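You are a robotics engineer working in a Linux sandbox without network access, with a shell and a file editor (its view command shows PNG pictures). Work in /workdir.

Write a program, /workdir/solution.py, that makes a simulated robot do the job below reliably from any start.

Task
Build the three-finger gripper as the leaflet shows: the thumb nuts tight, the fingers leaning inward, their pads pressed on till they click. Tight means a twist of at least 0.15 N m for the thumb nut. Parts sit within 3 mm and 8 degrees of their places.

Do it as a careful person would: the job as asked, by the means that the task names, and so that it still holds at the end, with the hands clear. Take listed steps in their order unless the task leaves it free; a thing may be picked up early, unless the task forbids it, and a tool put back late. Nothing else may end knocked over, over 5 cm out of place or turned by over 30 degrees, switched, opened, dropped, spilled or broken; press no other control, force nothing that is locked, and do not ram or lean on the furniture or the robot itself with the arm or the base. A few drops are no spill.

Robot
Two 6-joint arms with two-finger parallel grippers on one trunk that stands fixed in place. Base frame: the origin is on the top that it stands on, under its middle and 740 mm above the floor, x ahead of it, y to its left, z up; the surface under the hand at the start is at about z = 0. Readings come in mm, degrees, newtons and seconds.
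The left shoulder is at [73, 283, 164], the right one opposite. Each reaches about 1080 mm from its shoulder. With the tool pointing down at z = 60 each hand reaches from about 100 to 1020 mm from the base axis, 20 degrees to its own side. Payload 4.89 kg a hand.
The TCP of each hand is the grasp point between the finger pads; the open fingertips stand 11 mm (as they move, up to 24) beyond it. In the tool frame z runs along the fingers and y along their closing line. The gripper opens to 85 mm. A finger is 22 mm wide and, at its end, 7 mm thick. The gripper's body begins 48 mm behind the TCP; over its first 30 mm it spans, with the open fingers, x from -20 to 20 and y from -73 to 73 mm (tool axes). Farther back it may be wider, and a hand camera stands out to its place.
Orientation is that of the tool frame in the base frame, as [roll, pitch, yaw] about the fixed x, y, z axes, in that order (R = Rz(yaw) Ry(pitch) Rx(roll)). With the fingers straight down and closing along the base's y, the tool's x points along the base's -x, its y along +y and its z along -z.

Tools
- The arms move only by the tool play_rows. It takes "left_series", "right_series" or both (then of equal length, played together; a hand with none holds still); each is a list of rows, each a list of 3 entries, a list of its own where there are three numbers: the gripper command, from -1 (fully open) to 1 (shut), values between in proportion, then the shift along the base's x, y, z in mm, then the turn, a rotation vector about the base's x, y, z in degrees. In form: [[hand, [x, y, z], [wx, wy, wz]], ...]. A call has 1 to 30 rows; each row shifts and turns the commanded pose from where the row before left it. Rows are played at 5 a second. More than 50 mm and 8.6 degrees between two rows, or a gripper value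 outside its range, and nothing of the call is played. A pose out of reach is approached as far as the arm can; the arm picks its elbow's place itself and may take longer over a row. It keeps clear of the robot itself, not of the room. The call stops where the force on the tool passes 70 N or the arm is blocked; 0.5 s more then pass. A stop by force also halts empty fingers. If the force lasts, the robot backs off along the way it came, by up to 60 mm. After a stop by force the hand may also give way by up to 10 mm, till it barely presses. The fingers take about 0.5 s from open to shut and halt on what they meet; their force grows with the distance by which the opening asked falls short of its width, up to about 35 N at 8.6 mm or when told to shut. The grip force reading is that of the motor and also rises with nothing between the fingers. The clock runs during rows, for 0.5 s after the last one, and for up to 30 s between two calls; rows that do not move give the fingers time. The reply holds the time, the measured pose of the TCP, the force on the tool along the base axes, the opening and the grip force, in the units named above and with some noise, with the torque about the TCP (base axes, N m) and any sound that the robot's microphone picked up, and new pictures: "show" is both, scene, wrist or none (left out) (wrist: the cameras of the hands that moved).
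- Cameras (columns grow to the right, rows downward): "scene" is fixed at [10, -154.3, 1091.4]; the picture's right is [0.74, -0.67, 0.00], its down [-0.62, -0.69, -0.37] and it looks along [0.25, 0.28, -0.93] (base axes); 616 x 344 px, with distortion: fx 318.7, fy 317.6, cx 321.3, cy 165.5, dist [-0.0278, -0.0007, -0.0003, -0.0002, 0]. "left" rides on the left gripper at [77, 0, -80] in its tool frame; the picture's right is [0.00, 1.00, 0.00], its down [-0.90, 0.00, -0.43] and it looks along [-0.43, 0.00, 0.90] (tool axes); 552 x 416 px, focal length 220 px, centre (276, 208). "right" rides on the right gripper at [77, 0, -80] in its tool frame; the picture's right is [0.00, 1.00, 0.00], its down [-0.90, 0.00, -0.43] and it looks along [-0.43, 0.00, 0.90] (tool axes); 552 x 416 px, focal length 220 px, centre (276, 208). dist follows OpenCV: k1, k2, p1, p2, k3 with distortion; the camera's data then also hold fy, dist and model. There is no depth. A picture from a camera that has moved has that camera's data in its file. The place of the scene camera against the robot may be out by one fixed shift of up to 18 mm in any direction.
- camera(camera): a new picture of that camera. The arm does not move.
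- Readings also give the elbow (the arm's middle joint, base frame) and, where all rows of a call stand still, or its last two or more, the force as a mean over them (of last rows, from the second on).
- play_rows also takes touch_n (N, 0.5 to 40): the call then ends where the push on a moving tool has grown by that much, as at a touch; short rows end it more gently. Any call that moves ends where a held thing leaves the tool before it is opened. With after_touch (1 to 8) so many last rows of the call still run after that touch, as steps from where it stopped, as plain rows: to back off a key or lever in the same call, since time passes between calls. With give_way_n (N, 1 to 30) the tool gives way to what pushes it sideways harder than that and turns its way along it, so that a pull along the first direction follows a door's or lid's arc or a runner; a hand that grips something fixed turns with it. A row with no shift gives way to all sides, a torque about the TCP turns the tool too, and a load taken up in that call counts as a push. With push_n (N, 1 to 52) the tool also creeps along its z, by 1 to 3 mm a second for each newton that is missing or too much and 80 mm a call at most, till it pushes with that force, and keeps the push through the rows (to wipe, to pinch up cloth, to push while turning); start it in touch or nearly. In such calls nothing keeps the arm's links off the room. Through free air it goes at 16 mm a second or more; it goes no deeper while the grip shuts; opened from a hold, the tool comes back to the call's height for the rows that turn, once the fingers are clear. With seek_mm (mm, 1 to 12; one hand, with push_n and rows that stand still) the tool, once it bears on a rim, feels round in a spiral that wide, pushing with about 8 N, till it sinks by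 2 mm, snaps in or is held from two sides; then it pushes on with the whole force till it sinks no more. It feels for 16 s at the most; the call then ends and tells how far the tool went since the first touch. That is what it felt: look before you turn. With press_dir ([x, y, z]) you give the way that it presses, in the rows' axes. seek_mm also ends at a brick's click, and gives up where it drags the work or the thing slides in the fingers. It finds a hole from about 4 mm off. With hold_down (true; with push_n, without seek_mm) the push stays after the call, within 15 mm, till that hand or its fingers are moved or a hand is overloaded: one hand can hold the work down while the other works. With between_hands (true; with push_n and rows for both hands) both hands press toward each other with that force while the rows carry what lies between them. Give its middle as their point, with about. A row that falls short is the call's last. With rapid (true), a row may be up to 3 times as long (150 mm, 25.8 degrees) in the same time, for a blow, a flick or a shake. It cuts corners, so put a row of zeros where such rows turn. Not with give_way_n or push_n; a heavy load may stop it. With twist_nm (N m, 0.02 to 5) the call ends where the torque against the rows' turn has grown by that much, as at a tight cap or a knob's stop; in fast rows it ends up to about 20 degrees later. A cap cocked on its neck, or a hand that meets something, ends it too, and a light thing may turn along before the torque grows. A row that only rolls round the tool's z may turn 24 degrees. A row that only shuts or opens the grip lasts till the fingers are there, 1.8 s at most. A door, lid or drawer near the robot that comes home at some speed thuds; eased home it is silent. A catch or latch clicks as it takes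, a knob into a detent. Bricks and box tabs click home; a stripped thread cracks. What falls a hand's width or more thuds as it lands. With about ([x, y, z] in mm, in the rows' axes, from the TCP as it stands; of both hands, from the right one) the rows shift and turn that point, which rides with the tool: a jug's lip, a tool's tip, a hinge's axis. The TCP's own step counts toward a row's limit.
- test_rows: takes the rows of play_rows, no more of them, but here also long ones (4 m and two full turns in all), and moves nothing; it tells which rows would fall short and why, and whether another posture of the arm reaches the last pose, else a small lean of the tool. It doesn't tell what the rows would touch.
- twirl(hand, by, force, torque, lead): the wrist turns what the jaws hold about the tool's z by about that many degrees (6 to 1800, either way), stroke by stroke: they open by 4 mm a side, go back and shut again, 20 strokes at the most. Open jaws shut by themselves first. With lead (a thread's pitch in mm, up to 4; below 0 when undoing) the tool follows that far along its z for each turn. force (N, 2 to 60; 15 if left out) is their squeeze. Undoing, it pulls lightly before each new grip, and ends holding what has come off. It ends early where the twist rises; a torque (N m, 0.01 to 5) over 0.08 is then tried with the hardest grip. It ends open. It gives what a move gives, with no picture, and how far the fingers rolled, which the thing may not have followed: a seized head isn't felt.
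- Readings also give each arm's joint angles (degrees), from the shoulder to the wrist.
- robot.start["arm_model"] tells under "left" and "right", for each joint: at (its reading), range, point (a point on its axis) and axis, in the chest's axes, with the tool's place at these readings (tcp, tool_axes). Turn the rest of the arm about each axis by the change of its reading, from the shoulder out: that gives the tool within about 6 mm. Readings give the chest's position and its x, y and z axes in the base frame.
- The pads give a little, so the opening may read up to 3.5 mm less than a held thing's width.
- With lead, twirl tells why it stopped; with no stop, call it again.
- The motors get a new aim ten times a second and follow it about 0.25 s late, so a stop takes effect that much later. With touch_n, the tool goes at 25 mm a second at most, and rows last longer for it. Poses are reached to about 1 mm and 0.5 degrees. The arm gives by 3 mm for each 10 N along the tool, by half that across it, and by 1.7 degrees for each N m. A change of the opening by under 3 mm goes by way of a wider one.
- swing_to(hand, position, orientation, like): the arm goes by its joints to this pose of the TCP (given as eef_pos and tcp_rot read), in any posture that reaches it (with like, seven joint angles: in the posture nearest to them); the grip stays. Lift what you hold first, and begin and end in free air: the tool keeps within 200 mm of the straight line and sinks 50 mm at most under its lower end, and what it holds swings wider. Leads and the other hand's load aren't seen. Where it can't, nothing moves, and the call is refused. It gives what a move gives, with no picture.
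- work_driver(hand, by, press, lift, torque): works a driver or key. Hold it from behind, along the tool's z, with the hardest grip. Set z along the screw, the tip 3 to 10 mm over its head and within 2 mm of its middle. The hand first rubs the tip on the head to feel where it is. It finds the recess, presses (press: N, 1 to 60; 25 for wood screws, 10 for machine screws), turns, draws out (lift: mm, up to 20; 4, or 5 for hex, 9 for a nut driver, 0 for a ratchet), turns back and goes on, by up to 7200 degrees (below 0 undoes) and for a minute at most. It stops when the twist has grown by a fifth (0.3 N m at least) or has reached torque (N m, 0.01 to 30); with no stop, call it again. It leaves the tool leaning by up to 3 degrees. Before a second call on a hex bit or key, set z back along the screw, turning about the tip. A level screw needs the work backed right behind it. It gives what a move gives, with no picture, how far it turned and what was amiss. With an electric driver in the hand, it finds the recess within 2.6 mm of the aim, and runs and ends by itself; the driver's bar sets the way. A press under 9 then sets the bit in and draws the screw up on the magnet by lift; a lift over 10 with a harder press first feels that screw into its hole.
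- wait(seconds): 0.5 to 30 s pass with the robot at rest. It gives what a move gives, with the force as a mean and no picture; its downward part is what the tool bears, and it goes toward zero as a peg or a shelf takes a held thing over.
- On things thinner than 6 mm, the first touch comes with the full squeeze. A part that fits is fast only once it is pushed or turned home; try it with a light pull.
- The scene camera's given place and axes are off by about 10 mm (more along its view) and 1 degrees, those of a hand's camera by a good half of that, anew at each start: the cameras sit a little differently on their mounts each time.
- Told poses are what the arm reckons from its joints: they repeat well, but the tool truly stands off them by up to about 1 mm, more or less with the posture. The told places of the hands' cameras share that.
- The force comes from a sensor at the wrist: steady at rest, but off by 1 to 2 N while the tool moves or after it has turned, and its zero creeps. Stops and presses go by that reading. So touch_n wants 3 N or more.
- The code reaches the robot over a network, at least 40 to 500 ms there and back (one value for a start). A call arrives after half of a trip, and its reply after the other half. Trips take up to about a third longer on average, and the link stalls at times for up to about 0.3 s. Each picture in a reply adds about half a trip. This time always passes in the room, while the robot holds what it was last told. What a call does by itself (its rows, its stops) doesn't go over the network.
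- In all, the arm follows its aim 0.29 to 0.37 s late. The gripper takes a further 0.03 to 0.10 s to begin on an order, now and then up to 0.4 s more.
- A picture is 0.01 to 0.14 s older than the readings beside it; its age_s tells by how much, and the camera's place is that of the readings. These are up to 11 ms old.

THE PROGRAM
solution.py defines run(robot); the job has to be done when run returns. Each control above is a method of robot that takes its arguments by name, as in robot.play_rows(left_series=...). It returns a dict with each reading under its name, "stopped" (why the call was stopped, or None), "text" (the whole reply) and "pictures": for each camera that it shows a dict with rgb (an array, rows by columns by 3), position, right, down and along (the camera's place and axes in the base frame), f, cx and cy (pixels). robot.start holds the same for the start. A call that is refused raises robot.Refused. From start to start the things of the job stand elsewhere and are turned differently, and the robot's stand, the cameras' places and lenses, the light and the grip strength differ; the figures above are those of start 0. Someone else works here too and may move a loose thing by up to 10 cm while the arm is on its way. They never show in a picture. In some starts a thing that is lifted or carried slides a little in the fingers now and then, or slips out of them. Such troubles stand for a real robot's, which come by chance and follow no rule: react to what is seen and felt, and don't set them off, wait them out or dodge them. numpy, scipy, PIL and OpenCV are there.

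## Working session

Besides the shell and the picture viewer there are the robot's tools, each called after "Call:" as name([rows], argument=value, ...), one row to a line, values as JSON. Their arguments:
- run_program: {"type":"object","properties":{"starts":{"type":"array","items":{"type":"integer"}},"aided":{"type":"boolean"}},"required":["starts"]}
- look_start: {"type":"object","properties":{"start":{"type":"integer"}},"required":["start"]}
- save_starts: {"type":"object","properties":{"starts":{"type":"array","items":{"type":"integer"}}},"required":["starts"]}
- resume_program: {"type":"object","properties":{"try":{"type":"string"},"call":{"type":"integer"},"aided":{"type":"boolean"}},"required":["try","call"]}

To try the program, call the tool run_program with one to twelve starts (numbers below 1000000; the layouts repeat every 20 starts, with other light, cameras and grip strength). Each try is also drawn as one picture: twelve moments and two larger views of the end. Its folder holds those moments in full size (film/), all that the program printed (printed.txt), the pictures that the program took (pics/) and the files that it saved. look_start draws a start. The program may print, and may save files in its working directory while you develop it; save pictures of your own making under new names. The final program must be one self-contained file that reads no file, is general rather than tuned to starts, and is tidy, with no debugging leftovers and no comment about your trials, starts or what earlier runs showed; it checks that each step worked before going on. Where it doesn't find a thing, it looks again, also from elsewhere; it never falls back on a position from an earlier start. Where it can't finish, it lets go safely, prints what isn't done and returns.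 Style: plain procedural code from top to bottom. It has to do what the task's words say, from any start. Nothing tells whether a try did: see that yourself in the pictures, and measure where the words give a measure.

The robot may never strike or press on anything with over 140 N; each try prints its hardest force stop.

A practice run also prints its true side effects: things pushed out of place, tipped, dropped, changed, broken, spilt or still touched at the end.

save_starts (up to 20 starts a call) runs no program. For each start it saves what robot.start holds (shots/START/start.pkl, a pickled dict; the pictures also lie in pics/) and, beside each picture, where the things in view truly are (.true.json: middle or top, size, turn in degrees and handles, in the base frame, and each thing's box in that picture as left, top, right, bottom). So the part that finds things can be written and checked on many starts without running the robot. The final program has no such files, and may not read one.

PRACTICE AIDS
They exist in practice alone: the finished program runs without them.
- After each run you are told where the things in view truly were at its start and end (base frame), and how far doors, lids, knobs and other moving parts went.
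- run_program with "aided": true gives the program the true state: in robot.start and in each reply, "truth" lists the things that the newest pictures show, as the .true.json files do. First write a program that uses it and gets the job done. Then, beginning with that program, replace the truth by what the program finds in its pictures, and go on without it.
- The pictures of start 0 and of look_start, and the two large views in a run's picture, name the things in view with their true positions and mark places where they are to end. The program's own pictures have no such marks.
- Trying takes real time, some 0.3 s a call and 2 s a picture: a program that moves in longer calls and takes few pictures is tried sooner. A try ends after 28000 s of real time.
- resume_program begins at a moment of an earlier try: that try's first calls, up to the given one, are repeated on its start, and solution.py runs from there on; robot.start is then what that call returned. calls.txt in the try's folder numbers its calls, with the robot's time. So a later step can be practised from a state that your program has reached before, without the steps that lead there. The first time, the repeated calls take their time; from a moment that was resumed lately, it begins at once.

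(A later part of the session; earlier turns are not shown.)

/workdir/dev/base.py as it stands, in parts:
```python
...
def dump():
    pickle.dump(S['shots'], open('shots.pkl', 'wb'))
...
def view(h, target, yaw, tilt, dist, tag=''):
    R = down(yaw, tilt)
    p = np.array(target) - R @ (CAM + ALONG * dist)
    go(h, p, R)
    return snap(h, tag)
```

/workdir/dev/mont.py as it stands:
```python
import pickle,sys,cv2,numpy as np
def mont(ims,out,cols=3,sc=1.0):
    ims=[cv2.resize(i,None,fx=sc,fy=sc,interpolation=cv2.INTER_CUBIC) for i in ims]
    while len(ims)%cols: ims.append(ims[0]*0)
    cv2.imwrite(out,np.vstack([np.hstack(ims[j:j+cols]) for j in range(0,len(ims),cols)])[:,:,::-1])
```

```bash
cd /workdir; mkdir -p src; cat > src/10_shapes.py <<'EOF'
"""Builds the three-finger gripper in the leaflet's order.

Lengths are in mm and angles in degrees. A pose is a 4 x 4 matrix. A part's own frame has
its origin in the middle of its foot and z up when it stands as it is fitted.
"""
import functools
import math

import cv2
import numpy as np
from scipy import ndimage
from scipy.spatial.transform import Rotation


# ---------------------------------------------------------------- poses

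def shift(x=0.0, y=0.0, z=0.0):
    pose = np.eye(4)
    pose[:3, 3] = x, y, z
    return pose


def turn(x=0.0, y=0.0, z=0.0):
    pose = np.eye(4)
    pose[:3, :3] = cv2.Rodrigues(np.radians([x, y, z]))[0]
    return pose


def turn_of(pose):
    return Rotation.from_matrix(pose[:3, :3]).as_rotvec(degrees=True)


def inverse(pose):
    return np.linalg.inv(pose)


def apply(pose, points):
    return np.asarray(points, float) @ pose[:3, :3].T + pose[:3, 3]


def unit(vectors):
    return vectors / (np.linalg.norm(vectors, axis=-1, keepdims=True) + 1e-12)


def wrap(angle, period=360):
    return (angle + period / 2) % period - period / 2


def heading(pose):
    return math.degrees(math.atan2(pose[1, 0], pose[0, 0]))


def lean(pose):
    return math.degrees(math.acos(np.clip(pose[2, 2], -1, 1)))


def apart(a, b):
    return math.hypot(a[0, 3] - b[0, 3], a[1, 3] - b[1, 3])


# ---------------------------------------------------------------- the kit

def rod(z0, z1, radius, top=None, x=0, angle=0, cut=False):
    """An upright cylinder or cone."""
    return dict(round=True, z=(z0, z1), size=np.array([radius, top or radius], float),
                pose=turn(z=angle) @ shift(x), cut=cut)


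def block(z0, z1, foot, top=None, angle=0, cut=False):
    """A block between two rectangles, each given as (least x, greatest x, half width)."""
    return dict(round=False, z=(z0, z1), size=np.array([foot, top or foot], float),
                pose=turn(z=angle), cut=cut)


STUDS = (0, 120, 240)
SLOTS = (60, 180, 300)
SHAPES = {
    'housing': [rod(0, 52, 56), rod(12, 52, 22.5, cut=True)]
    + [block(40, 52, (15, 52, 8.5), angle=a, cut=True) for a in SLOTS]
    + [rod(52, 69, 2.4, x=44, angle=a) for a in STUDS],
    'liner': [rod(0, 28, 21.8), rod(0, 28, 19.1, cut=True)],
    'piston': [rod(0, 14, 18.4), rod(14, 28, 8), rod(28, 52.3, 4.9)],
    'cone': [rod(0, 3, 16), rod(3, 9, 16, 10), rod(9, 23.6, 10), rod(0, 23.6, 5.6, cut=True)],
    'jaw': [block(0, 12, (-17, 17, 8)), block(12, 32, (3.6, 15.6, 4.9))],
    'plate': [rod(0, 5, 33), rod(5, 18.8, 14.4)]
    + [block(0, 5, (20, 44, 10.5), angle=a) for a in STUDS]
    + [rod(0, 5, 10.5, x=44, angle=a) for a in STUDS]
    + [rod(0, 5, 3.6, x=44, angle=a, cut=True) for a in STUDS] + [rod(0, 18.8, 11, cut=True)],
    'nut': [rod(0, 5, 6.5), rod(5, 18, 10.2), rod(0, 18, 3.3, cut=True)],
    'finger': [block(0, 17, (-10, 10, 9)), block(17, 38, (-10, 10, 7), (7, 21, 7)),
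               block(38, 43, (7, 21, 7)), rod(43, 52, 3, x=14)],
    'pad': [rod(0, 17.5, 8.4), rod(17.5, 19, 8.4, 7), rod(0, 10, 3.5, cut=True)],
}


def inside(kind, points):
    solid = np.zeros(points.shape[:-1], bool)
    for piece in SHAPES[kind]:
        z0, z1 = piece['z']
        level = (points[..., 2] >= z0) & (points[..., 2] <= z1)
        x, y, z = apply(inverse(piece['pose']), points[level]).T
        foot, top = piece['size']
        size = foot + np.multiply.outer((z - z0) / (z1 - z0), top - foot)
        if piece['round']:
            level[level] = np.hypot(x, y) <= size
        else:
            level[level] = (x >= size[:, 0]) & (x <= size[:, 1]) & (abs(y) <= size[:, 2])
        solid[level] = not piece['cut']
    return solid


def line(a, b):
    """Points along a straight edge, each followed by the edge's direction."""
    count = max(2, int(np.linalg.norm(b - a) / 1.3))
    points = a + np.outer((np.arange(count) + 0.5) / count, b - a)
    return np.hstack([points, np.tile(unit(b - a), (count, 1))])


def solid_share(kind, edge):
    """How much of a tiny ring round each edge point lies within the part."""
    across = unit(np.cross(edge[:, 3:], [0.31, 0.47, 0.83]))
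    angles = np.arange(24)[:, None, None] * np.pi / 12
    ring = across * np.cos(angles) + np.cross(edge[:, 3:], across) * np.sin(angles)
    return inside(kind, edge[:, :3] + 0.15 * ring).mean(0)


@functools.cache
def creases(kind):
    edges = []
    for piece in SHAPES[kind]:
        corners = []
        for z, size in zip(piece['z'], piece['size']):
            if piece['round']:
                a = np.linspace(0, 2 * np.pi, max(12, int(4.8 * size)), endpoint=False)
                circle = np.c_[size * np.cos(a), size * np.sin(a), z + 0 * a] + piece['pose'][:3, 3]
                edges.append(np.c_[circle, -np.sin(a), np.cos(a), 0 * a])
            else:
                x0, x1, y = size
                corners.append(apply(piece['pose'], [[x0, -y, z], [x1, -y, z], [x1, y, z], [x0, y, z]]))
                edges += [line(corners[-1][i - 1], corners[-1][i]) for i in range(4)]
        edges += [line(a, b) for a, b in zip(*corners)]
    edge = np.vstack(edges)
    share = solid_share(kind, edge)
    return edge[(share > 0.05) & (share < 0.95) & (abs(share - 0.5) > 0.05)]


def outline(kind, eye):
    """The edges that an eye at this place in the part's frame sees."""
    flanks = [np.empty((0, 6))]
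    for piece in SHAPES[kind]:
        (z0, z1), (foot, top), axis = piece['z'], piece['size'], piece['pose'][:3, 3]
        if not piece['round'] or piece['cut']:
            continue
        x, y, z = eye - axis
        graze = (foot + (top - foot) * (z - z0) / (z1 - z0)) / (math.hypot(x, y) + 1e-9)
        for side in (-1, 1) if abs(graze) < 1 else ():
            a = math.atan2(y, x) + side * math.acos(graze)
            out = np.array([math.cos(a), math.sin(a), 0])
            flanks.append(line(axis + foot * out + [0, 0, z0], axis + top * out + [0, 0, z1]))
    flank = np.vstack(flanks)
    edge = np.vstack([creases(kind), flank[solid_share(kind, flank) < 0.8]])
    steps = np.r_[0.6:6:0.8, 6:70:2][:, None, None]
    return edge[~inside(kind, edge[:, :3] + steps * unit(eye - edge[:, :3])).any(0)]


@functools.cache
def skin(kind, step=1.0):
    """Points all over the part's surface, and the outward normals there."""
    low, high = creases(kind)[:, :3].min(0), creases(kind)[:, :3].max(0)
    axes = [np.arange(a - 2.5 * step, b + 3 * step, step) for a, b in zip(low, high)]
    grid = np.stack(np.meshgrid(*axes, indexing='ij'), -1)
    solid = inside(kind, grid)
    surface = solid & ~ndimage.binary_erosion(solid, np.ones((3, 3, 3)))
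    slope = np.stack(np.gradient(ndimage.gaussian_filter(solid.astype(float), 0.7)), -1)
    return grid[surface], -unit(slope[surface])


EOF
cat > src/20_fit.py <<'EOF'
# ---------------------------------------------------------------- fitting shapes to pictures

MOUNT = {}      # per hand: how the camera truly sits against its told place


def make_view(hand, picture, tool, opening):
    told = np.eye(4)
    told[:3] = np.c_[picture['right'], picture['down'], picture['along'], picture['position']]
    rgb = np.asarray(picture['rgb'])
    return dict(hand=hand, told=told, tool=tool, opening=opening, rgb=rgb, f=picture['f'],
                centre=np.array([picture['cx'], picture['cy']]) - 0.5,
                tone=cv2.GaussianBlur(16 * np.sqrt(rgb.astype(np.float32)), (0, 0), 0.7))


def nudge(x):
    return shift(*x[:3]) @ turn(*x[3:6])


def camera(view):
    return view['told'] @ MOUNT[view['hand']]


def project(view, points, eye=None):
    local = apply(inverse(camera(view) if eye is None else eye), points)
    return local[..., :2] / np.maximum(local[..., 2:], 1) * view['f'] + view['centre']


def on_plane(view, pixels, z):
    eye = camera(view)
    flat = (np.asarray(pixels, float) - view['centre']) / view['f']
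    rays = flat @ eye[:3, :2].T + eye[:3, 2]
    return eye[:3, 3] + rays * (z - eye[2, 3]) / np.minimum(rays[..., 2:], -0.05)


def tip_reach(opening):
    """How far the fingertips stand beyond the TCP."""
    return math.sqrt(57.5 ** 2 - (opening / 2 - 5.5) ** 2) - 33


def in_sight(view):
    """The pixels that the hand's own fingers do not cover."""
    mask = np.ones(view['rgb'].shape[:2], np.uint8)
    gap, tip = view['opening'] / 2 - 1, tip_reach(view['opening']) + 1.5
    for side in (-1, 1):
        for depth, inner, outer, z0, z1 in ((12, gap, gap + 17, tip, tip - 42),
                                            (21, gap + 4, gap + 36, tip - 36, tip - 60),
                                            (22, 0, 76, -48, -60), (21, gap + 4, 76, tip - 50, -60)):
            corners = [[x, side * y, z] for x in (-depth, depth) for y in (inner, outer) for z in (z0, z1)]
            pixels = project(view, apply(view['tool'], corners))
            cv2.fillConvexPoly(mask, cv2.convexHull(np.round(pixels).astype(np.int32)), 0)
    mask[:3] = mask[-3:] = mask[:, :3] = mask[:, -3:] = 0
    return mask


def sample(image, pixels, how=cv2.INTER_LINEAR):
    return cv2.remap(image, pixels.astype(np.float32), None, how)


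def find_edges(view, kind, pose, reach, others=()):
    """For each visible edge point of the shape: the picture's edge within reach pixels of it."""
    eye = camera(view)[:3, 3]
    edge = outline(kind, apply(inverse(pose), eye))
    points = apply(pose, edge[:, :3])
    pixels = project(view, points)
    seen = sample(in_sight(view), pixels[None], cv2.INTER_NEAREST)[0] > 0
    rays = points + np.r_[1.5:70:1.5][:, None, None] * unit(eye - points)
    for other, place in others:
        seen &= ~inside(other, apply(inverse(place), rays)).any(0)
    if seen.sum() < 8:
        return None
    edge, pixels = edge[seen], pixels[seen]
    along = project(view, apply(pose, edge[:, :3] + 0.1 * edge[:, 3:])) - pixels
    length = np.linalg.norm(along, axis=1)
    along = unit(along)
    normal = along[:, ::-1] * [1, -1]
    steps = np.arange(-reach - 1, reach + 1.01, 0.5)
    across = pixels[:, None] + normal[:, None] * steps[:, None]
    profile = sum(sample(view['tone'], across + k * along[:, None], cv2.INTER_CUBIC) for k in (-1, 0, 1)) / 3
    slope = np.linalg.norm(profile[:, 2:] - profile[:, :-2], axis=2)
    before, here, after, steps = slope[:, :-2], slope[:, 1:-1], slope[:, 2:], steps[2:-2]
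    peaks = here * (here >= before) * (here >= after)
    best = np.arange(len(edge)), (peaks * np.exp(-(steps / reach) ** 2)).argmax(1)
    bend = np.minimum(before[best] - 2 * here[best] + after[best], -1e-6)
    offset = steps[best] + 0.25 * np.clip((before[best] - after[best]) / bend, -1, 1)
    return dict(view=view, points=edge[:, :3], normal=normal, offset=offset,
                found=pixels + normal * offset[:, None], length=length / length.max(),
                strength=np.clip((peaks[best] - 2) / 12, 0, 1))


def fit(kind, pose, views, slack, reaches=(4, 3, 2, 1.5), frame=None, others=(), mount_slack=(0,) * 6):
    """Moves the shape onto the edges in the views; gives its pose and the share of edges found.

    slack tells how far it may well be off along and about the axes of frame. With mount_slack
    the seat of the camera is corrected too.
    """
    frame = shift(*pose[:3, 3]) if frame is None else frame
    local, scale = inverse(frame) @ pose, np.r_[slack, mount_slack]
    seats = [MOUNT[view['hand']] for view in views]
    free, x = np.flatnonzero(scale), np.zeros(12)

    def misses(x, matches):
        place = frame @ nudge(x[:6]) @ local
        return np.concatenate([
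            ((project(m['view'], apply(place, m['points']), m['view']['told'] @ seat @ nudge(x[6:]))
              - m['found']) * m['normal']).sum(1) for m, seat in matches])

    for reach in reaches:
        matches = [(find_edges(view, kind, pose, reach, others), seat) for view, seat in zip(views, seats)]
        matches = [(m, seat) for m, seat in matches if m]
        if not matches:
            return pose, 0.0
        strength = np.concatenate([m['strength'] for m, _ in matches])
        length = np.concatenate([m['length'] for m, _ in matches])
        miss = misses(x, matches)
        slopes = np.array([misses(x + 1e-3 * np.eye(12)[i], matches) - miss for i in free]).T / 1e-3
        step = np.zeros(len(free))
        for _ in range(10):
            weight = strength * length / (1 + ((miss + slopes @ step) / (0.3 * reach)) ** 2)
            system = slopes.T @ (slopes * weight[:, None]) + np.diag(scale[free] ** -2.0)
            step = -np.linalg.solve(system, slopes.T @ (weight * miss) + x[free] / scale[free] ** 2)
        x[free] += step
        pose = frame @ nudge(x[:6]) @ local
        MOUNT[views[0]['hand']] = seats[0] @ nudge(x[6:])
    close = np.exp(-((miss + slopes @ step) / 1.2) ** 2)
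    return pose, float(np.average(close * np.minimum(2 * strength, 1), weights=length))


EOF
cat > dev/off.py <<'EOF'
# offline helpers
import glob,json,pickle,sys,time
sys.path.insert(0,'/workdir/dev')
from mont import mont
for _f in sorted(glob.glob('/workdir/src/*.py')): exec(compile(open(_f).read(),_f,'exec'))
np.set_printoptions(precision=2,suppress=True,linewidth=200)
def true_pose(t):
    n=t['name'].split()[-1]; P=shift(t['centre'][0],t['centre'][1],t['foot_top_z'][0])@turn(z=t['yaw'])
    return n,P@{'housing':shift(-16.3,1.8)@turn(z=-30),'plate':shift(0,-9.7)@turn(z=-30),'jaw':turn(z=-90),'finger':turn(z=90)@shift(-5.5)}.get(n,np.eye(4))
def load(d):
    s=pickle.load(open(f'/workdir/runs/{d}/shots.pkl','rb'));V=[]
    for p in s:
        T=np.eye(4);T[:3,3],T[:3,:3]=p['pose']
        v=make_view(p['hand'],p,T,85);v['tag']=p['tag'];v['thing']=p.get('thing');V.append(v)
    T=[true_pose(t) for t in json.load(open(f'/workdir/runs/{d}/T.json'))]
    return V,[t for t in T if t[0] in SHAPES]
def overlay(v,items,size=300,r=None,c=None):
    us=[project(v,apply(P,outline(k,apply(inverse(P),camera(v)[:3,3]))[:,:3])) for k,P in items]
    u=np.vstack(us) if us else np.zeros((0,2))
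    if c is None: c=(u.min(0)+u.max(0))/2
    r=r or (u.max(0)-u.min(0)).max()/2+10;sc=size/2/r
    M=np.array([[sc,0,size/2-sc*c[0]],[0,sc,size/2-sc*c[1]]])
    im=(255*(v['rgb']/255.)**.7).astype(np.uint8); m=in_sight(v); im[(m==0)&(cv2.dilate(m,np.ones((3,3)))>0)]=(255,255,0)
    im=cv2.warpAffine(im,M,(size,size),flags=cv2.INTER_CUBIC)
    for a in u: cv2.circle(im,tuple(np.round(M@[*a,1]).astype(int).tolist()),1 if size>250 else 0,(255,0,0),-1)
    return im
def vec(M): return np.r_[M[:3,3],turn_of(M)]
STARTS=[0,3,5,7,9,11,12,18]
EOF
cat > dev/t1.py <<'EOF'
from off import *
MM={}
for s in STARTS:
    V,T=load(f'009_start{s}');H=[P for n,P in T if n=='housing'][0]
    for h in('left','right'):
        MOUNT[h]=np.eye(4);vs=[v for v in V if v['tag']=='housing' and v['hand']==h];t=time.time()
        P,q=fit('housing',H,vs,(5,5,0,0,0,5),(16,12,12,8,8,6,4,3,2,1.5),mount_slack=(5,5,5,.5,.5,.5))
        print(s,h,vec(MOUNT[h]),vec(inverse(H)@P),round(q,2),round(time.time()-t,2))
    MM[s]=dict(MOUNT)
pickle.dump(MM,open('/workdir/tmp/mounts.pkl','wb'))
EOF
cd dev; python3 t1.py
```

```text
Traceback (most recent call last):
  File "/workdir/dev/t1.py", line 7, in <module>
    P,q=fit('housing',H,vs,(5,5,0,0,0,5),(16,12,12,8,8,6,4,3,2,1.5),mount_slack=(5,5,5,.5,.5,.5))
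        ~~~^^^^^^^^^^^^^^^^^^^^^^^^^^^^^^^^^^^^^^^^^^^^^^^^^^^^^^^^^^^^^^^^^^^^^^^^^^^^^^^^^^^^^^
  File "/workdir/src/20_fit.py", line 108, in fit
    matches = [(find_edges(view, kind, pose, reach, others), seat) for view, seat in zip(views, seats)]
                ~~~~~~~~~~^^^^^^^^^^^^^^^^^^^^^^^^^^^^^^^^^
  File "/workdir/src/20_fit.py", line 84, in find_edges
    offset = steps[best] + 0.25 * np.clip((before[best] - after[best]) / bend, -1, 1)
             ~~~~~^^^^^^
IndexError: too many indices for array: array is 1-dimensional, but 2 were indexed
```

```bash
cd /workdir/dev; sed -i 's/offset = steps\[best\]/offset = steps[best[1]]/' ../src/20_fit.py; python3 t1.py
```

```text
0 left [-4.66  2.01 10.22  0.8   0.3  -0.04] [-0.5   0.51  0.    0.    0.   -0.08] 0.76 0.58
0 right [ 6.66  0.55  0.68  0.45  0.03 -0.26] [-0.74  0.15  0.    0.    0.    0.07] 0.85 0.53
3 left [-2.32  1.56  2.01  0.3  -0.27 -0.01] [0.65 0.22 0.   0.   0.   0.3 ] 0.8 0.59
3 right [-0.41 -1.28 11.57 -0.15  0.37  0.19] [-0.72  0.46  0.    0.    0.    0.5 ] 0.8 0.58
5 left [-2.63  4.54 -7.66 -0.19 -0.11 -0.05] [ 0.13 -0.04  0.    0.    0.   -0.44] 0.87 0.54
5 right [ 3.67  1.02  8.86  0.2   0.16 -0.08] [ 0.31 -0.91  0.    0.    0.   -0.31] 0.8 0.56
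7 left [-4.44  0.74 -2.58 -0.07 -0.27 -0.26] [-0.27  0.48  0.    0.    0.   -0.22] 0.86 0.52
7 right [-2.57  2.76  9.25  0.11 -0.19 -0.03] [ 0.05  0.04  0.    0.    0.   -0.13] 0.88 0.6
9 left [-0.96 -4.35 -1.74 -0.29 -0.56 -0.1 ] [ 0.41  0.01  0.    0.    0.   -0.06] 0.88 0.51
9 right [-5.68 -0.83  3.11  0.39  0.11  0.  ] [ 0.67 -0.02  0.    0.    0.   -0.16] 0.82 0.52
11 left [-6.64  1.02 -2.87  0.1   0.22  0.19] [-0.35  0.68  0.    0.    0.   -0.41] 0.9 0.61
11 right [-0.88 -3.22 -8.47  0.16 -0.3  -0.18] [-0.87 -0.36  0.    0.    0.   -0.53] 0.82 0.6
12 left [-2.74 -5.17  1.84  0.43 -0.42 -0.27] [0.59 0.44 0.   0.   0.   0.54] 0.83 0.61
12 right [ 2.7  -1.8  -9.04  0.43  0.74  0.49] [ 0.31  0.57  0.    0.    0.   -0.12] 0.8 0.59
18 left [ 2.72 -3.85  5.12  0.09 -0.12  0.35] [ 0.5   0.22  0.    0.    0.   -0.59] 0.87 0.61
18 right [-3.41 -1.66 -4.23  0.18  0.05 -0.12] [-0.01  0.42  0.    0.    0.    0.36] 0.86 0.56
```

```bash
cd /workdir; cat > src/30_colour.py <<'EOF'
def against_table(view):
    """Per pixel: brightness, redness and blueness (logarithmic) less those of the table nearby."""
    logs = np.log(cv2.GaussianBlur(view['rgb'].astype(np.float32), (0, 0), 0.7) + 12)
    tint = np.dstack([logs[..., 1], logs[..., 0] - logs[..., 1], logs[..., 2] - logs[..., 1]])
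    coarse = cv2.resize(tint, None, fx=0.25, fy=0.25, interpolation=cv2.INTER_AREA)
    free = cv2.resize(in_sight(view), coarse.shape[1::-1], interpolation=cv2.INTER_NEAREST) > 0
    light, red, blue = coarse.transpose(2, 0, 1)
    green = free & (red < -0.08) & (red + blue < -0.18) & (abs(red - blue) < 0.35) & (light > 3.9)
    table = np.median(coarse[green if green.any() else free], axis=0) + 0 * coarse
    for spread, margin in ((25, 0.11), (14, 0.07), (8, 0.05)):
        off = coarse - table
        plain = (free & (np.hypot(off[..., 1], off[..., 2]) < margin) & (abs(off[..., 0]) < 5 * margin))
        plain = plain.astype(np.float32)
        table += (cv2.GaussianBlur(off * plain[..., None], (0, 0), spread)
                  / (cv2.GaussianBlur(plain, (0, 0), spread)[..., None] + 0.02))
    return tint - cv2.resize(table, tint.shape[1::-1])
EOF
cat > dev/t2.py <<'EOF'
from off import *
MM=pickle.load(open('/workdir/tmp/mounts.pkl','rb'))
D={};TT={}
for s in STARTS:
    V,T=load(f'009_start{s}');MOUNT.update(MM[s]);TT[s]=[]
    print(s,[np.median(np.log(v['rgb'][:200].reshape(-1,3)+12.)@np.array([[0,1,0],[1,-1,0],[0,-1,1]]).T,0) for v in (V[2],V[6])])
    for n,P in T:
        vs=[v for v in V if v['thing'] and apart(true_pose(v['thing'])[1],P)<1]
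        if n=='housing': vs=[v for v in V if v['tag']==n][:3]
        if not vs: TT[s].append((n,P)); continue
        Q,q=fit(n,P,vs,(2,2,0,0,0,2));D.setdefault(('err',n),[]).append([[*vec(inverse(P)@Q)[[0,1,5]],q]])
        TT[s].append((n,Q))
        for v in vs:
            F=against_table(v);p,nn=skin(n);eye=apply(inverse(Q),camera(v)[:3,3]);d=unit(eye-p)
            ok=~inside(n,p+nn+d*np.arange(1,60,1.5)[:,None,None]).any(0)&((d*nn).sum(1)>.2)
            from scipy.spatial import cKDTree
            u=project(v,apply(Q,p));ue=project(v,apply(Q,outline(n,eye)[:,:3]));ok&=cKDTree(ue).query(u)[0]>(1.5 if n!='liner' else 1)
            f=sample(F,u[None,:30000])[0];ok=ok[:30000];nn=nn[:30000]
            D.setdefault((n,'top'),[]).append(f[ok&(nn[:,2]>.9)]);D.setdefault((n,'side'),[]).append(f[ok&(nn[:,2]<.9)])
            m=np.zeros(F.shape[:2],np.uint8);cv2.fillConvexPoly(m,cv2.convexHull(ue.astype(np.int32)),1)
            D.setdefault((n,'near'),[]).append(F[(cv2.dilate(m,np.ones((15,15)))>0)&(cv2.dilate(m,np.ones((7,7)))==0)&(in_sight(v)>0)])
for k,v in sorted(D.items()):
    v=np.vstack(v);print('%-20s'%' '.join(k),*np.percentile(v,[1,10,50,90,99],axis=0).T)
pickle.dump(TT,open('/workdir/tmp/TT.pkl','wb'))
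EOF
cd dev; python3 t2.py
```

```text
0 [array([ 4.91, -0.19, -0.07]), array([ 4.98, -0.2 , -0.08])]
3 [array([ 4.97, -0.2 , -0.05]), array([ 4.89, -0.2 , -0.07])]
5 [array([ 4.87, -0.15, -0.15]), array([ 4.84, -0.2 , -0.13])]
7 [array([ 4.84, -0.22, -0.08]), array([ 5.19, -0.23, -0.09])]
9 [array([ 4.95, -0.23, -0.08]), array([ 4.96, -0.2 , -0.09])]
11 [array([ 4.98, -0.19, -0.06]), array([ 5.02, -0.16, -0.12])]
12 [array([ 4.97, -0.14, -0.11]), array([ 4.94, -0.21, -0.09])]
18 [array([ 4.95, -0.15, -0.09]), array([ 5.06, -0.14, -0.11])]
cone near            [-0.51 -0.25 -0.07  0.    0.04] [-0.02 -0.01  0.01  0.02  0.03] [-0.02 -0.01  0.    0.01  0.03]
cone side            [-1.67 -1.5  -1.13 -0.8  -0.56] [-0.04 -0.01  0.02  0.09  0.16] [-0.03  0.01  0.06  0.11  0.16]
cone top             [-1.06 -0.96 -0.82 -0.66 -0.51] [0.06 0.1  0.15 0.17 0.19] [0.06 0.12 0.16 0.18 0.2 ]
err cone             [-1.18 -0.95 -0.13  0.52  0.58] [-0.91 -0.6  -0.14  0.49  0.64] [0. 0. 0. 0. 0.] [0.7  0.71 0.76 0.82 0.83]
err finger           [-1.41 -1.06 -0.4   0.24  0.94] [-0.92 -0.77  0.2   0.54  0.84] [-1.52 -0.86 -0.21  1.13  4.33] [0.37 0.5  0.58 0.66 0.67]
err housing          [-0.49 -0.4   0.27  0.61  0.65] [-0.04 -0.    0.33  0.56  0.67] [-0.58 -0.48 -0.15  0.37  0.53] [0.76 0.79 0.87 0.89 0.9 ]
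err jaw              [-1.07 -0.73  0.11  0.59  0.76] [-0.84 -0.31  0.05  0.58  1.49] [-0.79 -0.53  0.13  0.99  1.99] [0.6  0.61 0.76 0.8  0.86]
err liner            [-0.57 -0.42 -0.02  0.54  0.74] [-0.61 -0.54  0.04  0.33  0.41] [0. 0. 0. 0. 0.] [0.65 0.67 0.73 0.79 0.8 ]
err nut              [-1.06 -0.65  0.24  0.83  1.16] [-1.25 -0.9   0.19  0.69  1.06] [0. 0. 0. 0. 0.] [0.77 0.78 0.82 0.86 0.89]
err pad              [-0.88 -0.77 -0.26  0.66  1.08] [-1.33 -0.88 -0.45  0.74  1.08] [0. 0. 0. 0. 0.] [0.68 0.7  0.74 0.76 0.78]
err piston           [-0.78 -0.67 -0.29  0.28  0.85] [-0.71 -0.65 -0.15  0.84  1.06] [0. 0. 0. 0. 0.] [0.66 0.66 0.69 0.78 0.81]
err plate            [-0.95 -0.55  0.2   1.34  1.87] [-1.61 -1.28 -0.8   0.    0.32] [-0.41 -0.38 -0.28  0.22  0.29] [0.79 0.79 0.82 0.86 0.86]
finger near          [-0.89 -0.33 -0.07  0.02  0.06] [-0.02 -0.01  0.01  0.02  0.15] [-0.02 -0.01  0.    0.01  0.21]
finger side          [-0.61 -0.33 -0.12  0.21  0.59] [-0.01  0.03  0.08  0.19  0.25] [-0.23  0.01  0.05  0.11  0.15]
finger top           [-0.93 -0.24  0.03  0.24  0.66] [0.15 0.18 0.19 0.2  0.21] [0.08 0.1  0.12 0.13 0.22]
housing near         [-0.77 -0.31 -0.06  0.    0.24] [-0.02 -0.01  0.01  0.03  0.19] [-0.02 -0.01  0.    0.03  0.14]
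housing side         [-0.83 -0.62 -0.28  0.18  0.47] [0.13 0.15 0.17 0.18 0.2 ] [0.08 0.13 0.15 0.16 0.17]
housing top          [-0.64 -0.15  0.15  0.43  0.53] [0.14 0.16 0.17 0.19 0.2 ] [0.07 0.09 0.12 0.14 0.15]
jaw near             [-0.64 -0.32 -0.08  0.01  0.05] [-0.02 -0.01  0.01  0.02  0.04] [-0.02 -0.01  0.    0.01  0.03]
jaw side             [-1.71 -1.46 -1.03 -0.81 -0.59] [-0.04 -0.01  0.03  0.15  0.19] [-0.    0.02  0.06  0.17  0.2 ]
jaw top              [-1.26 -1.05 -0.89 -0.69 -0.54] [0.07 0.12 0.16 0.18 0.2 ] [0.09 0.14 0.18 0.19 0.21]
liner near           [-0.6  -0.32 -0.09 -0.    0.06] [-0.02 -0.    0.01  0.02  0.04] [-0.01 -0.    0.    0.01  0.03]
liner side           [-1.05 -0.84 -0.49 -0.22  0.2 ] [0.07 0.1  0.15 0.28 0.34] [-0.38 -0.33 -0.25 -0.19 -0.14]
liner top            [-0.45 -0.22 -0.06  0.21  0.45] [0.25 0.29 0.32 0.34 0.36] [-0.28 -0.27 -0.24 -0.21 -0.16]
nut near             [-0.4  -0.23 -0.1  -0.02  0.03] [-0.01 -0.    0.01  0.02  0.03] [-0.01 -0.    0.    0.01  0.02]
nut side             [-1.39 -1.17 -0.44 -0.33  0.01] [0.13 0.15 0.2  0.34 0.39] [-0.47 -0.38 -0.33 -0.26 -0.2 ]
nut top              [-0.36 -0.23 -0.07  0.22  0.52] [0.28 0.33 0.36 0.38 0.39] [-0.34 -0.31 -0.28 -0.25 -0.21]
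pad near             [-0.33 -0.21 -0.08 -0.01  0.05] [-0.01  0.    0.01  0.02  0.04] [-0.01 -0.01  0.    0.01  0.02]
pad side             [-0.75 -0.69 -0.58 -0.45 -0.24] [0.56 0.65 0.75 0.8  0.82] [-0.53 -0.5  -0.42 -0.3  -0.21]
pad top              [-0.42 -0.33 -0.24 -0.15 -0.11] [0.77 0.79 0.81 0.83 0.84] [-0.57 -0.55 -0.52 -0.48 -0.43]
piston near          [-0.54 -0.23 -0.08 -0.    0.04] [-0.01 -0.    0.01  0.02  0.03] [-0.01 -0.    0.    0.01  0.02]
piston side          [-0.68 -0.52 -0.28  0.05  0.33] [-0.03  0.02  0.08  0.2   0.21] [-0.01  0.01  0.05  0.12  0.13]
piston top           [-0.4  -0.15  0.08  0.47  0.71] [0.15 0.17 0.19 0.2  0.21] [0.06 0.09 0.12 0.13 0.14]
plate near           [-0.17 -0.09 -0.02  0.02  0.05] [-0.02 -0.01  0.    0.01  0.02] [-0.01 -0.01  0.    0.01  0.02]
plate side           [-1.3  -1.08 -0.88 -0.5  -0.  ] [-0.47 -0.41 -0.26 -0.15 -0.1 ] [0.17 0.22 0.32 0.61 0.64]
plate top            [-0.66 -0.52 -0.38 -0.09  0.27] [-0.37 -0.34 -0.3  -0.27 -0.22] [0.34 0.42 0.45 0.47 0.48]
```

```bash
cd /workdir; python3 - <<'EOF'
import re
s=open('src/20_fit.py').read()
i=s.index('def fit(')
s=s[:i]+'''def fit(group, views, slack, reaches=(4, 3, 2, 1.5), frame=None, others=(), mount_slack=(0,) * 6):
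    """Moves a rigid group of (kind, pose) onto the edges in the views.

    slack tells how far it may well be off along and about the axes of frame; others may hide it.
    With mount_slack the seat of the camera is corrected too. Gives the motion and the share of
    the edges that were found.
    """
    frame = shift(*group[0][1][:3, 3]) if frame is None else frame
    scale = np.r_[slack, mount_slack]
    free, x = np.flatnonzero(scale), np.zeros(12)
    seats, motion = dict(MOUNT), np.eye(4)

    def misses(x):
        change = frame @ nudge(x[:6]) @ inverse(motion @ frame)
        return np.concatenate([
            ((project(m['view'], apply(change, m['points']),
                      m['view']['told'] @ seats[m['view']['hand']] @ nudge(x[6:]))
              - m['found']) * m['normal']).sum(1) for m in matches])

    for reach in reaches:
        moved = [(kind, motion @ pose) for kind, pose in group]
        matches = [find_edges(view, *member, reach, moved[:i] + moved[i + 1:] + list(others))
                   for view in views for i, member in enumerate(moved)]
        matches = [m for m in matches if m]
        if not matches:
            return motion, 0.0
        strength = np.concatenate([m['strength'] for m in matches])
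        length = np.concatenate([m['length'] for m in matches])
        miss = misses(x)
        slopes = np.array([misses(x + 1e-3 * np.eye(12)[i]) - miss for i in free]).T / 1e-3
        step = np.zeros(len(free))
        for _ in range(10):
            weight = strength * length / (1 + ((miss + slopes @ step) / (0.3 * reach)) ** 2)
            system = slopes.T @ (slopes * weight[:, None]) + np.diag(scale[free] ** -2.0)
            step = -np.linalg.solve(system, slopes.T @ (weight * miss) + x[free] / scale[free] ** 2)
        x[free] += step
        motion = frame @ nudge(x[:6]) @ inverse(frame)
        MOUNT[views[0]['hand']] = seats[views[0]['hand']] @ nudge(x[6:])
    close = np.exp(-((miss + slopes @ step) / 1.2) ** 2)
    return motion, float(np.average(close * np.minimum(2 * strength, 1), weights=length))


'''
s=s.replace('''    return dict(hand=hand, told=told, tool=tool, opening=opening, rgb=rgb, f=picture['f'],
                centre=np.array([picture['cx'], picture['cy']]) - 0.5,
                tone=cv2.GaussianBlur(16 * np.sqrt(rgb.astype(np.float32)), (0, 0), 0.7))
''','''    view = dict(hand=hand, told=told, tool=tool, opening=opening, rgb=rgb, f=picture['f'],
                centre=np.array([picture['cx'], picture['cy']]) - 0.5,
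                tone=cv2.GaussianBlur(16 * np.sqrt(rgb.astype(np.float32)), (0, 0), 0.7))
    view['free'] = in_sight(view)
    view['colours'] = sort_colours(view)
    return view
''').replace("sample(in_sight(view),","sample(view['free'],")
open('src/20_fit.py','w').write(s)
s=open('src/10_shapes.py').read()
s=s.replace("from scipy.spatial.transform","from scipy.spatial import ConvexHull\nfrom scipy.spatial.transform")
s=s.replace('''def skin(kind, step=1.0):''','''def skin(kind):''').replace('''    low, high = creases''','''    step = grain(kind)
    low, high = creases''').replace('''@functools.cache
def skin''','''def grain(kind):
    return {'housing': 2.5, 'plate': 1.6}.get(kind, 1.0)


@functools.cache
def skin''')
s=s.replace('''

def inside(''','''ROUND = ('liner', 'piston', 'cone', 'nut', 'pad')
PERIOD = {'housing': 120, 'plate': 120, 'jaw': 360, 'finger': 360}


def inside(''')
s+='''@functools.cache
def middle(kind):
    """The centre of mass."""
    low, high = creases(kind)[:, :3].min(0), creases(kind)[:, :3].max(0)
    grid = np.stack(np.meshgrid(*np.linspace(low, high, 40).T), -1)
    return grid[inside(kind, grid)].mean(0) * [kind in ('jaw', 'finger'), 0, 1]


@functools.cache
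def rests(kind):
    """The poses in which the part can lie on a table, its middle over the origin; upright first."""
    faces = ConvexHull(creases(kind)[:, :3] - middle(kind)).equations
    downs = [np.array([0.0, 0.0, -1.0])]
    for face in faces[np.argsort(-faces[:, 3])] if kind != 'housing' else ():
        down = np.array([np.hypot(*face[:2]), 0, face[2]]) if kind in ROUND else face[:3]
        stays = (faces[:, :3] @ (-face[3] * face[:3]) + faces[:, 3]).max() < 0.1
        alike = kind == 'liner' and down[2] > 0.9 or kind == 'plate' and down[2] < 0.99
        if stays and not alike and max(down @ other for other in downs) < 0.98:
            downs.append(down)
    poses = []
    for down in downs:
        pose = np.eye(4)
        pose[:3, :3] = Rotation.align_vectors([[0, 0, -1]], [down])[0].as_matrix()
        pose = pose @ shift(*-middle(kind))
        poses.append(shift(z=-apply(pose, creases(kind)[:, :3])[:, 2].min()) @ pose)
    return poses


'''
open('src/10_shapes.py','w').write(s)
s=open('src/30_colour.py').read().replace("in_sight(view)","view['free']")
s='''# ---------------------------------------------------------------- finding parts on the table

TABLE, GREY, BLACK, BRASS, ORANGE, BLUE, HIDDEN = range(7)
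# Per kind: its colour, and the one that shade, gloss or blur may turn that into.
PAINT = {'housing': (GREY, BLACK), 'piston': (GREY, BLACK), 'finger': (GREY, HIDDEN),
         'cone': (BLACK, GREY), 'jaw': (BLACK, GREY), 'liner': (BRASS, BLACK),
         'nut': (BRASS, BLACK), 'pad': (ORANGE, BRASS), 'plate': (BLUE, BLACK)}
ON_TABLE = (4, 4, 0, 0, 0, 8)


'''+s+'''

def sort_colours(view):
    light, red, blue = against_table(view).transpose(2, 0, 1)
    colours = np.full(light.shape, TABLE, np.uint8)
    colours[0.83 * red + 0.55 * blue > 0.11] = GREY
    colours[light + 0.6 * np.clip(red - blue, -0.05, 0.1) < -0.56] = BLACK
    colours[(blue < -0.1) & (red - blue > 0.22)] = BRASS
    colours[red > 0.48] = ORANGE
    colours[(blue > 0.15) & (blue - red > 0.33)] = BLUE
    colours[view['free'] == 0] = HIDDEN
    return colours


def overlap(view, kind, pose, search=0):
    """Lays the shape's shadow picture over the colours, shifted by up to search mm.

    Gives the pose that matches best, and how many pixels speak for and against it.
    """
    points, normals = skin(kind)
    points, normals = apply(pose, points), normals @ pose[:3, :3].T
    eye = camera(view)
    depth = (points - eye[:3, 3]) @ eye[:3, 2]
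    rays = unit(points - eye[:3, 3])
    mirrored = rays[:, 2] - 2 * (rays * normals).sum(1) * normals[:, 2]
    paint, shade = PAINT[kind]
    shows_paint = (mirrored > 0.2) | (paint != GREY)    # bare metal may mirror the table
    per_mm = view['f'] / max(depth.min(), 30)
    cell = max(1.0, 1.4 * grain(kind) * per_mm)
    rim, wander = max(3, round(7 * per_mm / cell)), round(search * per_mm / cell)
    cells = np.round(project(view, points) / cell).astype(int)
    corner = cells.min(0) - rim
    columns, rows = (cells - corner).T
    zones = np.zeros((rows.max() + rim + 1, columns.max() + rim + 1), np.uint8)
    order = np.argsort(-depth)
    zones[rows[order], columns[order]] = 1 + shows_paint[order]
    gap = cv2.distanceTransform((zones == 0).astype(np.uint8), cv2.DIST_L2, 3)
    grid = np.indices(np.add(zones.shape, 2 * wander)).transpose(1, 2, 0)[..., ::-1]
    colours = cv2.remap(view['colours'], ((grid + corner - wander) * cell).astype(np.float32), None,
                        cv2.INTER_NEAREST, borderValue=HIDDEN)

    def count(weights, zone):
        return cv2.matchTemplate(weights.astype(np.float32), zone.astype(np.float32), cv2.TM_CCORR)

    wrong = ((colours != paint) & (colours != HIDDEN)) * np.where(colours == shade, 0.3, 1)
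    pro = count(colours == paint, zones > 0)
    contra = count(wrong, zones == 2) + count(colours == paint, (gap > 1.5) & (gap <= rim))
    contra += count((colours != paint) & (colours != HIDDEN) & (colours != TABLE), 0.3 * (zones == 1))
    best = np.unravel_index((pro / (pro + contra + 5)).argmax(), pro.shape)
    centre = points[shows_paint].mean(0) if shows_paint.any() else points.mean(0)
    there = on_plane(view, project(view, centre) + cell * (np.array(best[::-1]) - wander), centre[2])
    return shift(*(there - centre)) @ pose, float(pro[best]), float(contra[best])


def view_worth(view, point):
    """How well a view shows a place; 0 where it does not."""
    ring = point + 14 * np.array([[1, 0, 0], [-1, 0, 0], [0, 1, 0], [0, -1, 0], [0, 0, 1.5]])
    ray = camera(view)[:3, 3] - point
    if not sample(view['free'], project(view, ring)[None], cv2.INTER_NEAREST).all():
        return 0.0
    return 100 * ray[2] ** 2 / np.linalg.norm(ray) ** 3


def judge(kind, pose, views):
    """Refines a supposed part in the views that show it best; gives it with a score up to 1."""
    centre = apply(pose, middle(kind))
    ranked = sorted(((view_worth(view, centre), i) for i, view in enumerate(views)), reverse=True)
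    views = [views[i] for worth, i in ranked[:3] if worth > 0.35 * ranked[0][0]]
    if not views:
        return dict(kind=kind, pose=pose, score=0.0)
    motion, share = fit([(kind, pose)], views, ON_TABLE, (4, 2.5, 1.5))
    pro, contra = np.sum([overlap(view, kind, motion @ pose)[1:] for view in views], axis=0)
    return dict(kind=kind, pose=motion @ pose, score=math.sqrt(share) * pro / (pro + contra + 5))


def blobs(view):
    """Patches of a part's colour and size that lie on the table."""
    found = []
    for paint in (GREY, BLACK, BRASS, ORANGE, BLUE):
        mask = (view['colours'] == paint).astype(np.uint8)
        mask = cv2.morphologyEx(mask, cv2.MORPH_OPEN, np.ones((2, 2) if paint == BRASS else (3, 3)))
        number, labels, boxes, centres = cv2.connectedComponentsWithStats(mask)
        for i in range(1, number):
            x, y, width, height, pixels = boxes[i]
            point = on_plane(view, centres[i], 15)
            area = pixels * (apply(inverse(camera(view)), point)[2] / view['f']) ** 2
            window = np.s_[max(0, y - 5):y + height + 5, max(0, x - 5):x + width + 5]
            gap = cv2.distanceTransform((labels[window] != i).astype(np.uint8), cv2.DIST_L2, 3)
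            around = view['colours'][window][(gap > 2) & (gap <= 5)]
            worth = view_worth(view, point)
            if pixels >= 16 and 90 < area < 30000 and worth > 0.09 and np.mean(around == TABLE) > 0.35:
                found.append(dict(view=view, paint=paint, pixel=centres[i], point=point, area=area,
                                  worth=worth))
    return found


def identify(blob, views, kinds):
    """The part, in whatever way it lies, that explains a blob best."""
    view, guesses = blob['view'], []
    for kind in kinds:
        least, most = {'housing': (4500, 30000), 'plate': (1500, 9000)}.get(kind, (0, 3500))
        if PAINT[kind][0] != blob['paint'] and (kind, blob['paint']) != ('jaw', GREY):
            continue
        for rest in rests(kind) if least < blob['area'] < most else ():
            x, y, _ = on_plane(view, blob['pixel'], 0.7 * apply(rest, creases(kind)[:, :3])[:, 2].max())
            period = 1 if kind in ROUND and abs(rest[2, 2]) > 0.99 else PERIOD.get(kind, 360)
            tries = [overlap(view, kind, shift(x, y) @ turn(z=yaw) @ rest, 12)
                     for yaw in range(0, period, 15 if period == 360 else 10)]
            tries = sorted(((pro / (pro + contra + 5), pose) for pose, pro, contra in tries),
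                           key=lambda entry: -entry[0])
            keep = 12 if kind == 'housing' else 5 if lean(rest) < 1 else 2
            guesses += [(match, kind, pose) for match, pose in tries[:keep]]
    bar = max([0.3] + [match - 0.22 for match, _, _ in guesses])
    things = [judge(kind, pose, views) for match, kind, pose in guesses if match > bar]
    return max(things, key=belief, default=None)


def belief(thing):
    """Parts that stand upright get the benefit of the doubt."""
    return thing['score'] - 0.08 * (lean(thing['pose']) > 5)


def covers(thing, blob):
    pixels = project(blob['view'], apply(thing['pose'], creases(thing['kind'])[:, :3]))
    hull = cv2.convexHull(pixels.astype(np.float32))
    return cv2.pointPolygonTest(hull, tuple(map(float, blob['pixel'])), True) > -2


def centre_of(thing):
    return apply(thing['pose'], middle(thing['kind']))


def detect(views, kinds=tuple(SHAPES), near=None, radius=0, known=()):
    """The parts that the views show besides the known ones, if asked only those near a place."""
    things = []
    for blob in sorted((blob for view in views for blob in blobs(view)),
                       key=lambda blob: -blob['worth'] - (blob['area'] > 4500)):
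        if near is not None and np.linalg.norm((blob['point'] - near)[:2]) > radius:
            continue
        if any(covers(thing, blob) for thing in [*known, *things] if thing['score'] > 0.55):
            continue
        thing = identify(blob, views, kinds)
        if thing and belief(thing) > 0.36:
            things.append(thing)
    kept = []
    for thing in sorted(things, key=lambda thing: -belief(thing) - (thing['kind'] == 'housing')):
        if all(np.linalg.norm((centre_of(thing) - centre_of(other))[:2])
               > {'housing': 62, 'plate': 36}.get(other['kind'], 17) for other in [*known, *kept]):
            kept.append(thing)
    return kept


'''
open('src/30_colour.py','w').write(s)
EOF
cat > dev/t3.py <<'EOF'
from off import *
MM=pickle.load(open('/workdir/tmp/mounts.pkl','rb'));TT=pickle.load(open('/workdir/tmp/TT.pkl','rb'))
for k in SHAPES: print(k,[tuple(np.round(-r[2,:3],2).tolist()) for r in rests(k)])
def compare(th,T,full=True):
    out=[];used=set()
    for n,P in T:
        m=[i for i,t in enumerate(th) if t['kind']==n and apart(t['pose'],P)<4 and lean(t['pose'])<5 and (n in ROUND or abs(wrap(heading(t['pose'])-heading(P),PERIOD[n]))<12)]
        if m: used.add(m[0]); SC.setdefault(n,[]).append(th[m[0]]['score'])
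        else: out.append(f'MISS {n} {P[:2,3].round()} {heading(P):.0f}')
    out+=[f"EXTRA {t['kind']} {t['pose'][:2,3].round()} {heading(t['pose']):.0f} lean {lean(t['pose']):.0f} {t['score']:.2f}" for i,t in enumerate(th) if i not in used]
    return out
SC={}
if __name__=='__main__':
  for s in STARTS:
    MOUNT.update(MM[s]);V,T=load(f'009_start{s}');t=time.time()
    th=detect([v for v in V if v['tag']=='survey'])
    print(s,len(T),round(time.time()-t,1),*compare(th,T),sep='\n   ')
  for k,v in SC.items(): print(k,np.percentile(v,[0,10,50,100]))
EOF
cd dev; python3 t3.py
```

```text
housing [(-0.0, -0.0, -1.0)]
liner [(-0.0, -0.0, -1.0), (1.0, -0.0, -0.0)]
piston [(-0.0, -0.0, -1.0), (0.94, -0.0, 0.33), (1.0, -0.0, -0.0), (0.0, -0.0, 1.0)]
cone [(-0.0, -0.0, -1.0), (0.96, -0.0, 0.28), (0.0, -0.0, 1.0)]
jaw [(-0.0, -0.0, -1.0), (-0.0, 1.0, -0.0), (-0.0, -1.0, -0.0), (1.0, -0.0, -0.0), (-0.7, -0.0, 0.72), (-1.0, -0.0, -0.0)]
plate [(-0.0, -0.0, -1.0), (0.0, -0.0, 1.0)]
nut [(-0.0, -0.0, -1.0), (0.0, -0.0, 1.0), (1.0, -0.0, -0.0), (0.8, -0.0, -0.6)]
finger [(-0.0, -0.0, -1.0), (-0.0, -1.0, 0.08), (-0.0, 1.0, 0.08), (0.96, -0.0, -0.28), (-0.86, -0.0, 0.51)]
pad [(-0.0, -0.0, -1.0), (1.0, -0.0, -0.0), (0.0, -0.0, 1.0), (0.73, -0.0, 0.68)]
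0
   16
   50.5
   MISS housing [276. -14.] 108
   MISS liner [303. 157.] -131
   MISS piston [282. 289.] -153
   MISS cone [200. 358.] 100
   MISS plate [ 311. -179.] 50
   MISS jaw [133. 138.] 86
   MISS finger [339. 255.] 4
   MISS jaw [152. 286.] -28
   MISS finger [105.  -4.] 131
   MISS jaw [374. 150.] 8
   MISS finger [ 73. 259.] -32
   MISS nut [418. -86.] 128
   MISS pad [ 167. -139.] -147
   MISS nut [ 338. -370.] -53
   MISS pad [ 388. -278.] 141
   MISS nut [ 392. -219.] -122
3
   16
   57.6
   MISS housing [373. -87.] 57
   MISS liner [254.  37.] -135
   MISS piston [175. -89.] -80
   MISS cone [301. 339.] 21
   MISS plate [ 489. -258.] 174
   MISS jaw [511. -75.] 137
   MISS finger [430.  67.] 179
   MISS jaw [466. 190.] -88
   MISS finger [357.  40.] -13
   MISS jaw [332. 287.] -18
   MISS finger [458. 117.] -95
   MISS nut [ 440. -435.] 3
   MISS pad [ 371. -376.] -46
   MISS nut [ 213. -312.] 98
   MISS pad [  99. -172.] 178
   MISS nut [ 376. -279.] 30
5
   15
   58.1
   MISS housing [288.  60.] -121
   MISS liner [367. -92.] 151
   MISS piston [386.  -1.] 136
   MISS cone [362. 365.] 60
   MISS plate [ 405. -333.] 103
   MISS jaw [136.  14.] -44
   MISS finger [185. 234.] -36
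   MISS jaw [203. 155.] -98
   MISS finger [264. 454.] 83
   MISS finger [282. 171.] -123
   MISS nut [ 169. -135.] -42
   MISS nut [232. -77.] -154
   MISS pad [ 455. -111.] 120
   MISS nut [ 300. -146.] 138
   MISS pad [ 184. -381.] 178
7
   16
   73.9
   MISS housing [343. -39.] 155
   MISS liner [304.  72.] 54
   MISS piston [ 211. -195.] -73
   MISS cone [467. -85.] -89
   MISS plate [ 380. -206.] -128
   MISS jaw [275. 361.] -43
   MISS finger [ 74. 156.] 77
   MISS jaw [382. 110.] -35
   MISS finger [ 170. -113.] -131
   MISS jaw [426. 224.] -141
   MISS finger [355. 177.] 60
   MISS nut [ 118. -160.] 124
   MISS pad [ 307. -172.] 170
   MISS nut [ 386. -377.] 121
   MISS pad [ 314. -131.] -157
   MISS nut [ 422. -459.] 168
9
   16
   68.5
   MISS housing [366. -13.] -148
   MISS liner [ 31. 254.] 54
   MISS piston [254. 328.] -76
   MISS cone [185. 105.] -48
   MISS plate [147. -25.] -27
   MISS jaw [402. 142.] 149
   MISS finger [377. 373.] -157
   MISS jaw [ 90. 106.] 30
   MISS finger [334. 127.] 101
   MISS jaw [230. 157.] 179
   MISS finger [525. 121.] -170
   MISS nut [245. -35.] -79
   MISS pad [ 227. -222.] -117
   MISS nut [ 403. -149.] 161
   MISS pad [ 431. -218.] -162
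   MISS nut [ 568. -261.] 175
11
   17
   74.1
   MISS housing [261.  10.] 81
   MISS liner [242. 367.] 131
   MISS piston [435. 195.] 49
   MISS plate [468. -33.] 180
   MISS jaw [328. 209.] 113
   MISS finger [357. 264.] 106
   MISS jaw [293. 485.] 142
   MISS finger [325. 354.] -147
   MISS jaw [512. 309.] 126
   MISS finger [178. 212.] 104
   MISS nut [514. 172.] 84
   MISS pad [ 423. -130.] 154
   MISS nut [ 267. -240.] -157
   MISS pad [ 329. -221.] 88
   MISS nut [366. -56.] -91
   MISS pad [370. -13.] 156
   MISS cone [111. 298.] 151
12
   16
   74.0
   MISS housing [217.  53.] -43
   MISS liner [260. 273.] -64
   MISS piston [ 373. -241.] 37
   MISS cone [593. 317.] 88
   MISS plate [ 140. -275.] 132
   MISS jaw [363.  58.] 158
   MISS finger [260. 180.] 113
   MISS jaw [526.  88.] 53
   MISS finger [487.  -1.] 37
   MISS jaw [397. 189.] -47
   MISS finger [382. 309.] 155
   MISS nut [414. -76.] 69
   MISS pad [ 413. -128.] -65
   MISS nut [148. -75.] -15
   MISS pad [ 481. -142.] -69
   MISS nut [ 529. -319.] 120
18
   17
   73.6
   MISS liner [252.   1.] 171
   MISS piston [426. -14.] -27
   MISS cone [211. 150.] 87
   MISS plate [ 448. -390.] 39
   MISS jaw [346.  82.] 45
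   MISS finger [449. 141.] 116
   MISS jaw [362. 268.] -7
   MISS finger [426. 250.] 120
   MISS jaw [501. 124.] 19
   MISS finger [239. 200.] 32
   MISS nut [ 480. -272.] 17
   MISS pad [ 337. -165.] -17
   MISS nut [ 288. -123.] 156
   MISS pad [377. -91.] -172
   MISS housing [  80. -148.] -27
   MISS pad [ 212. -195.] -164
   MISS nut [ 168. -274.] -76
```

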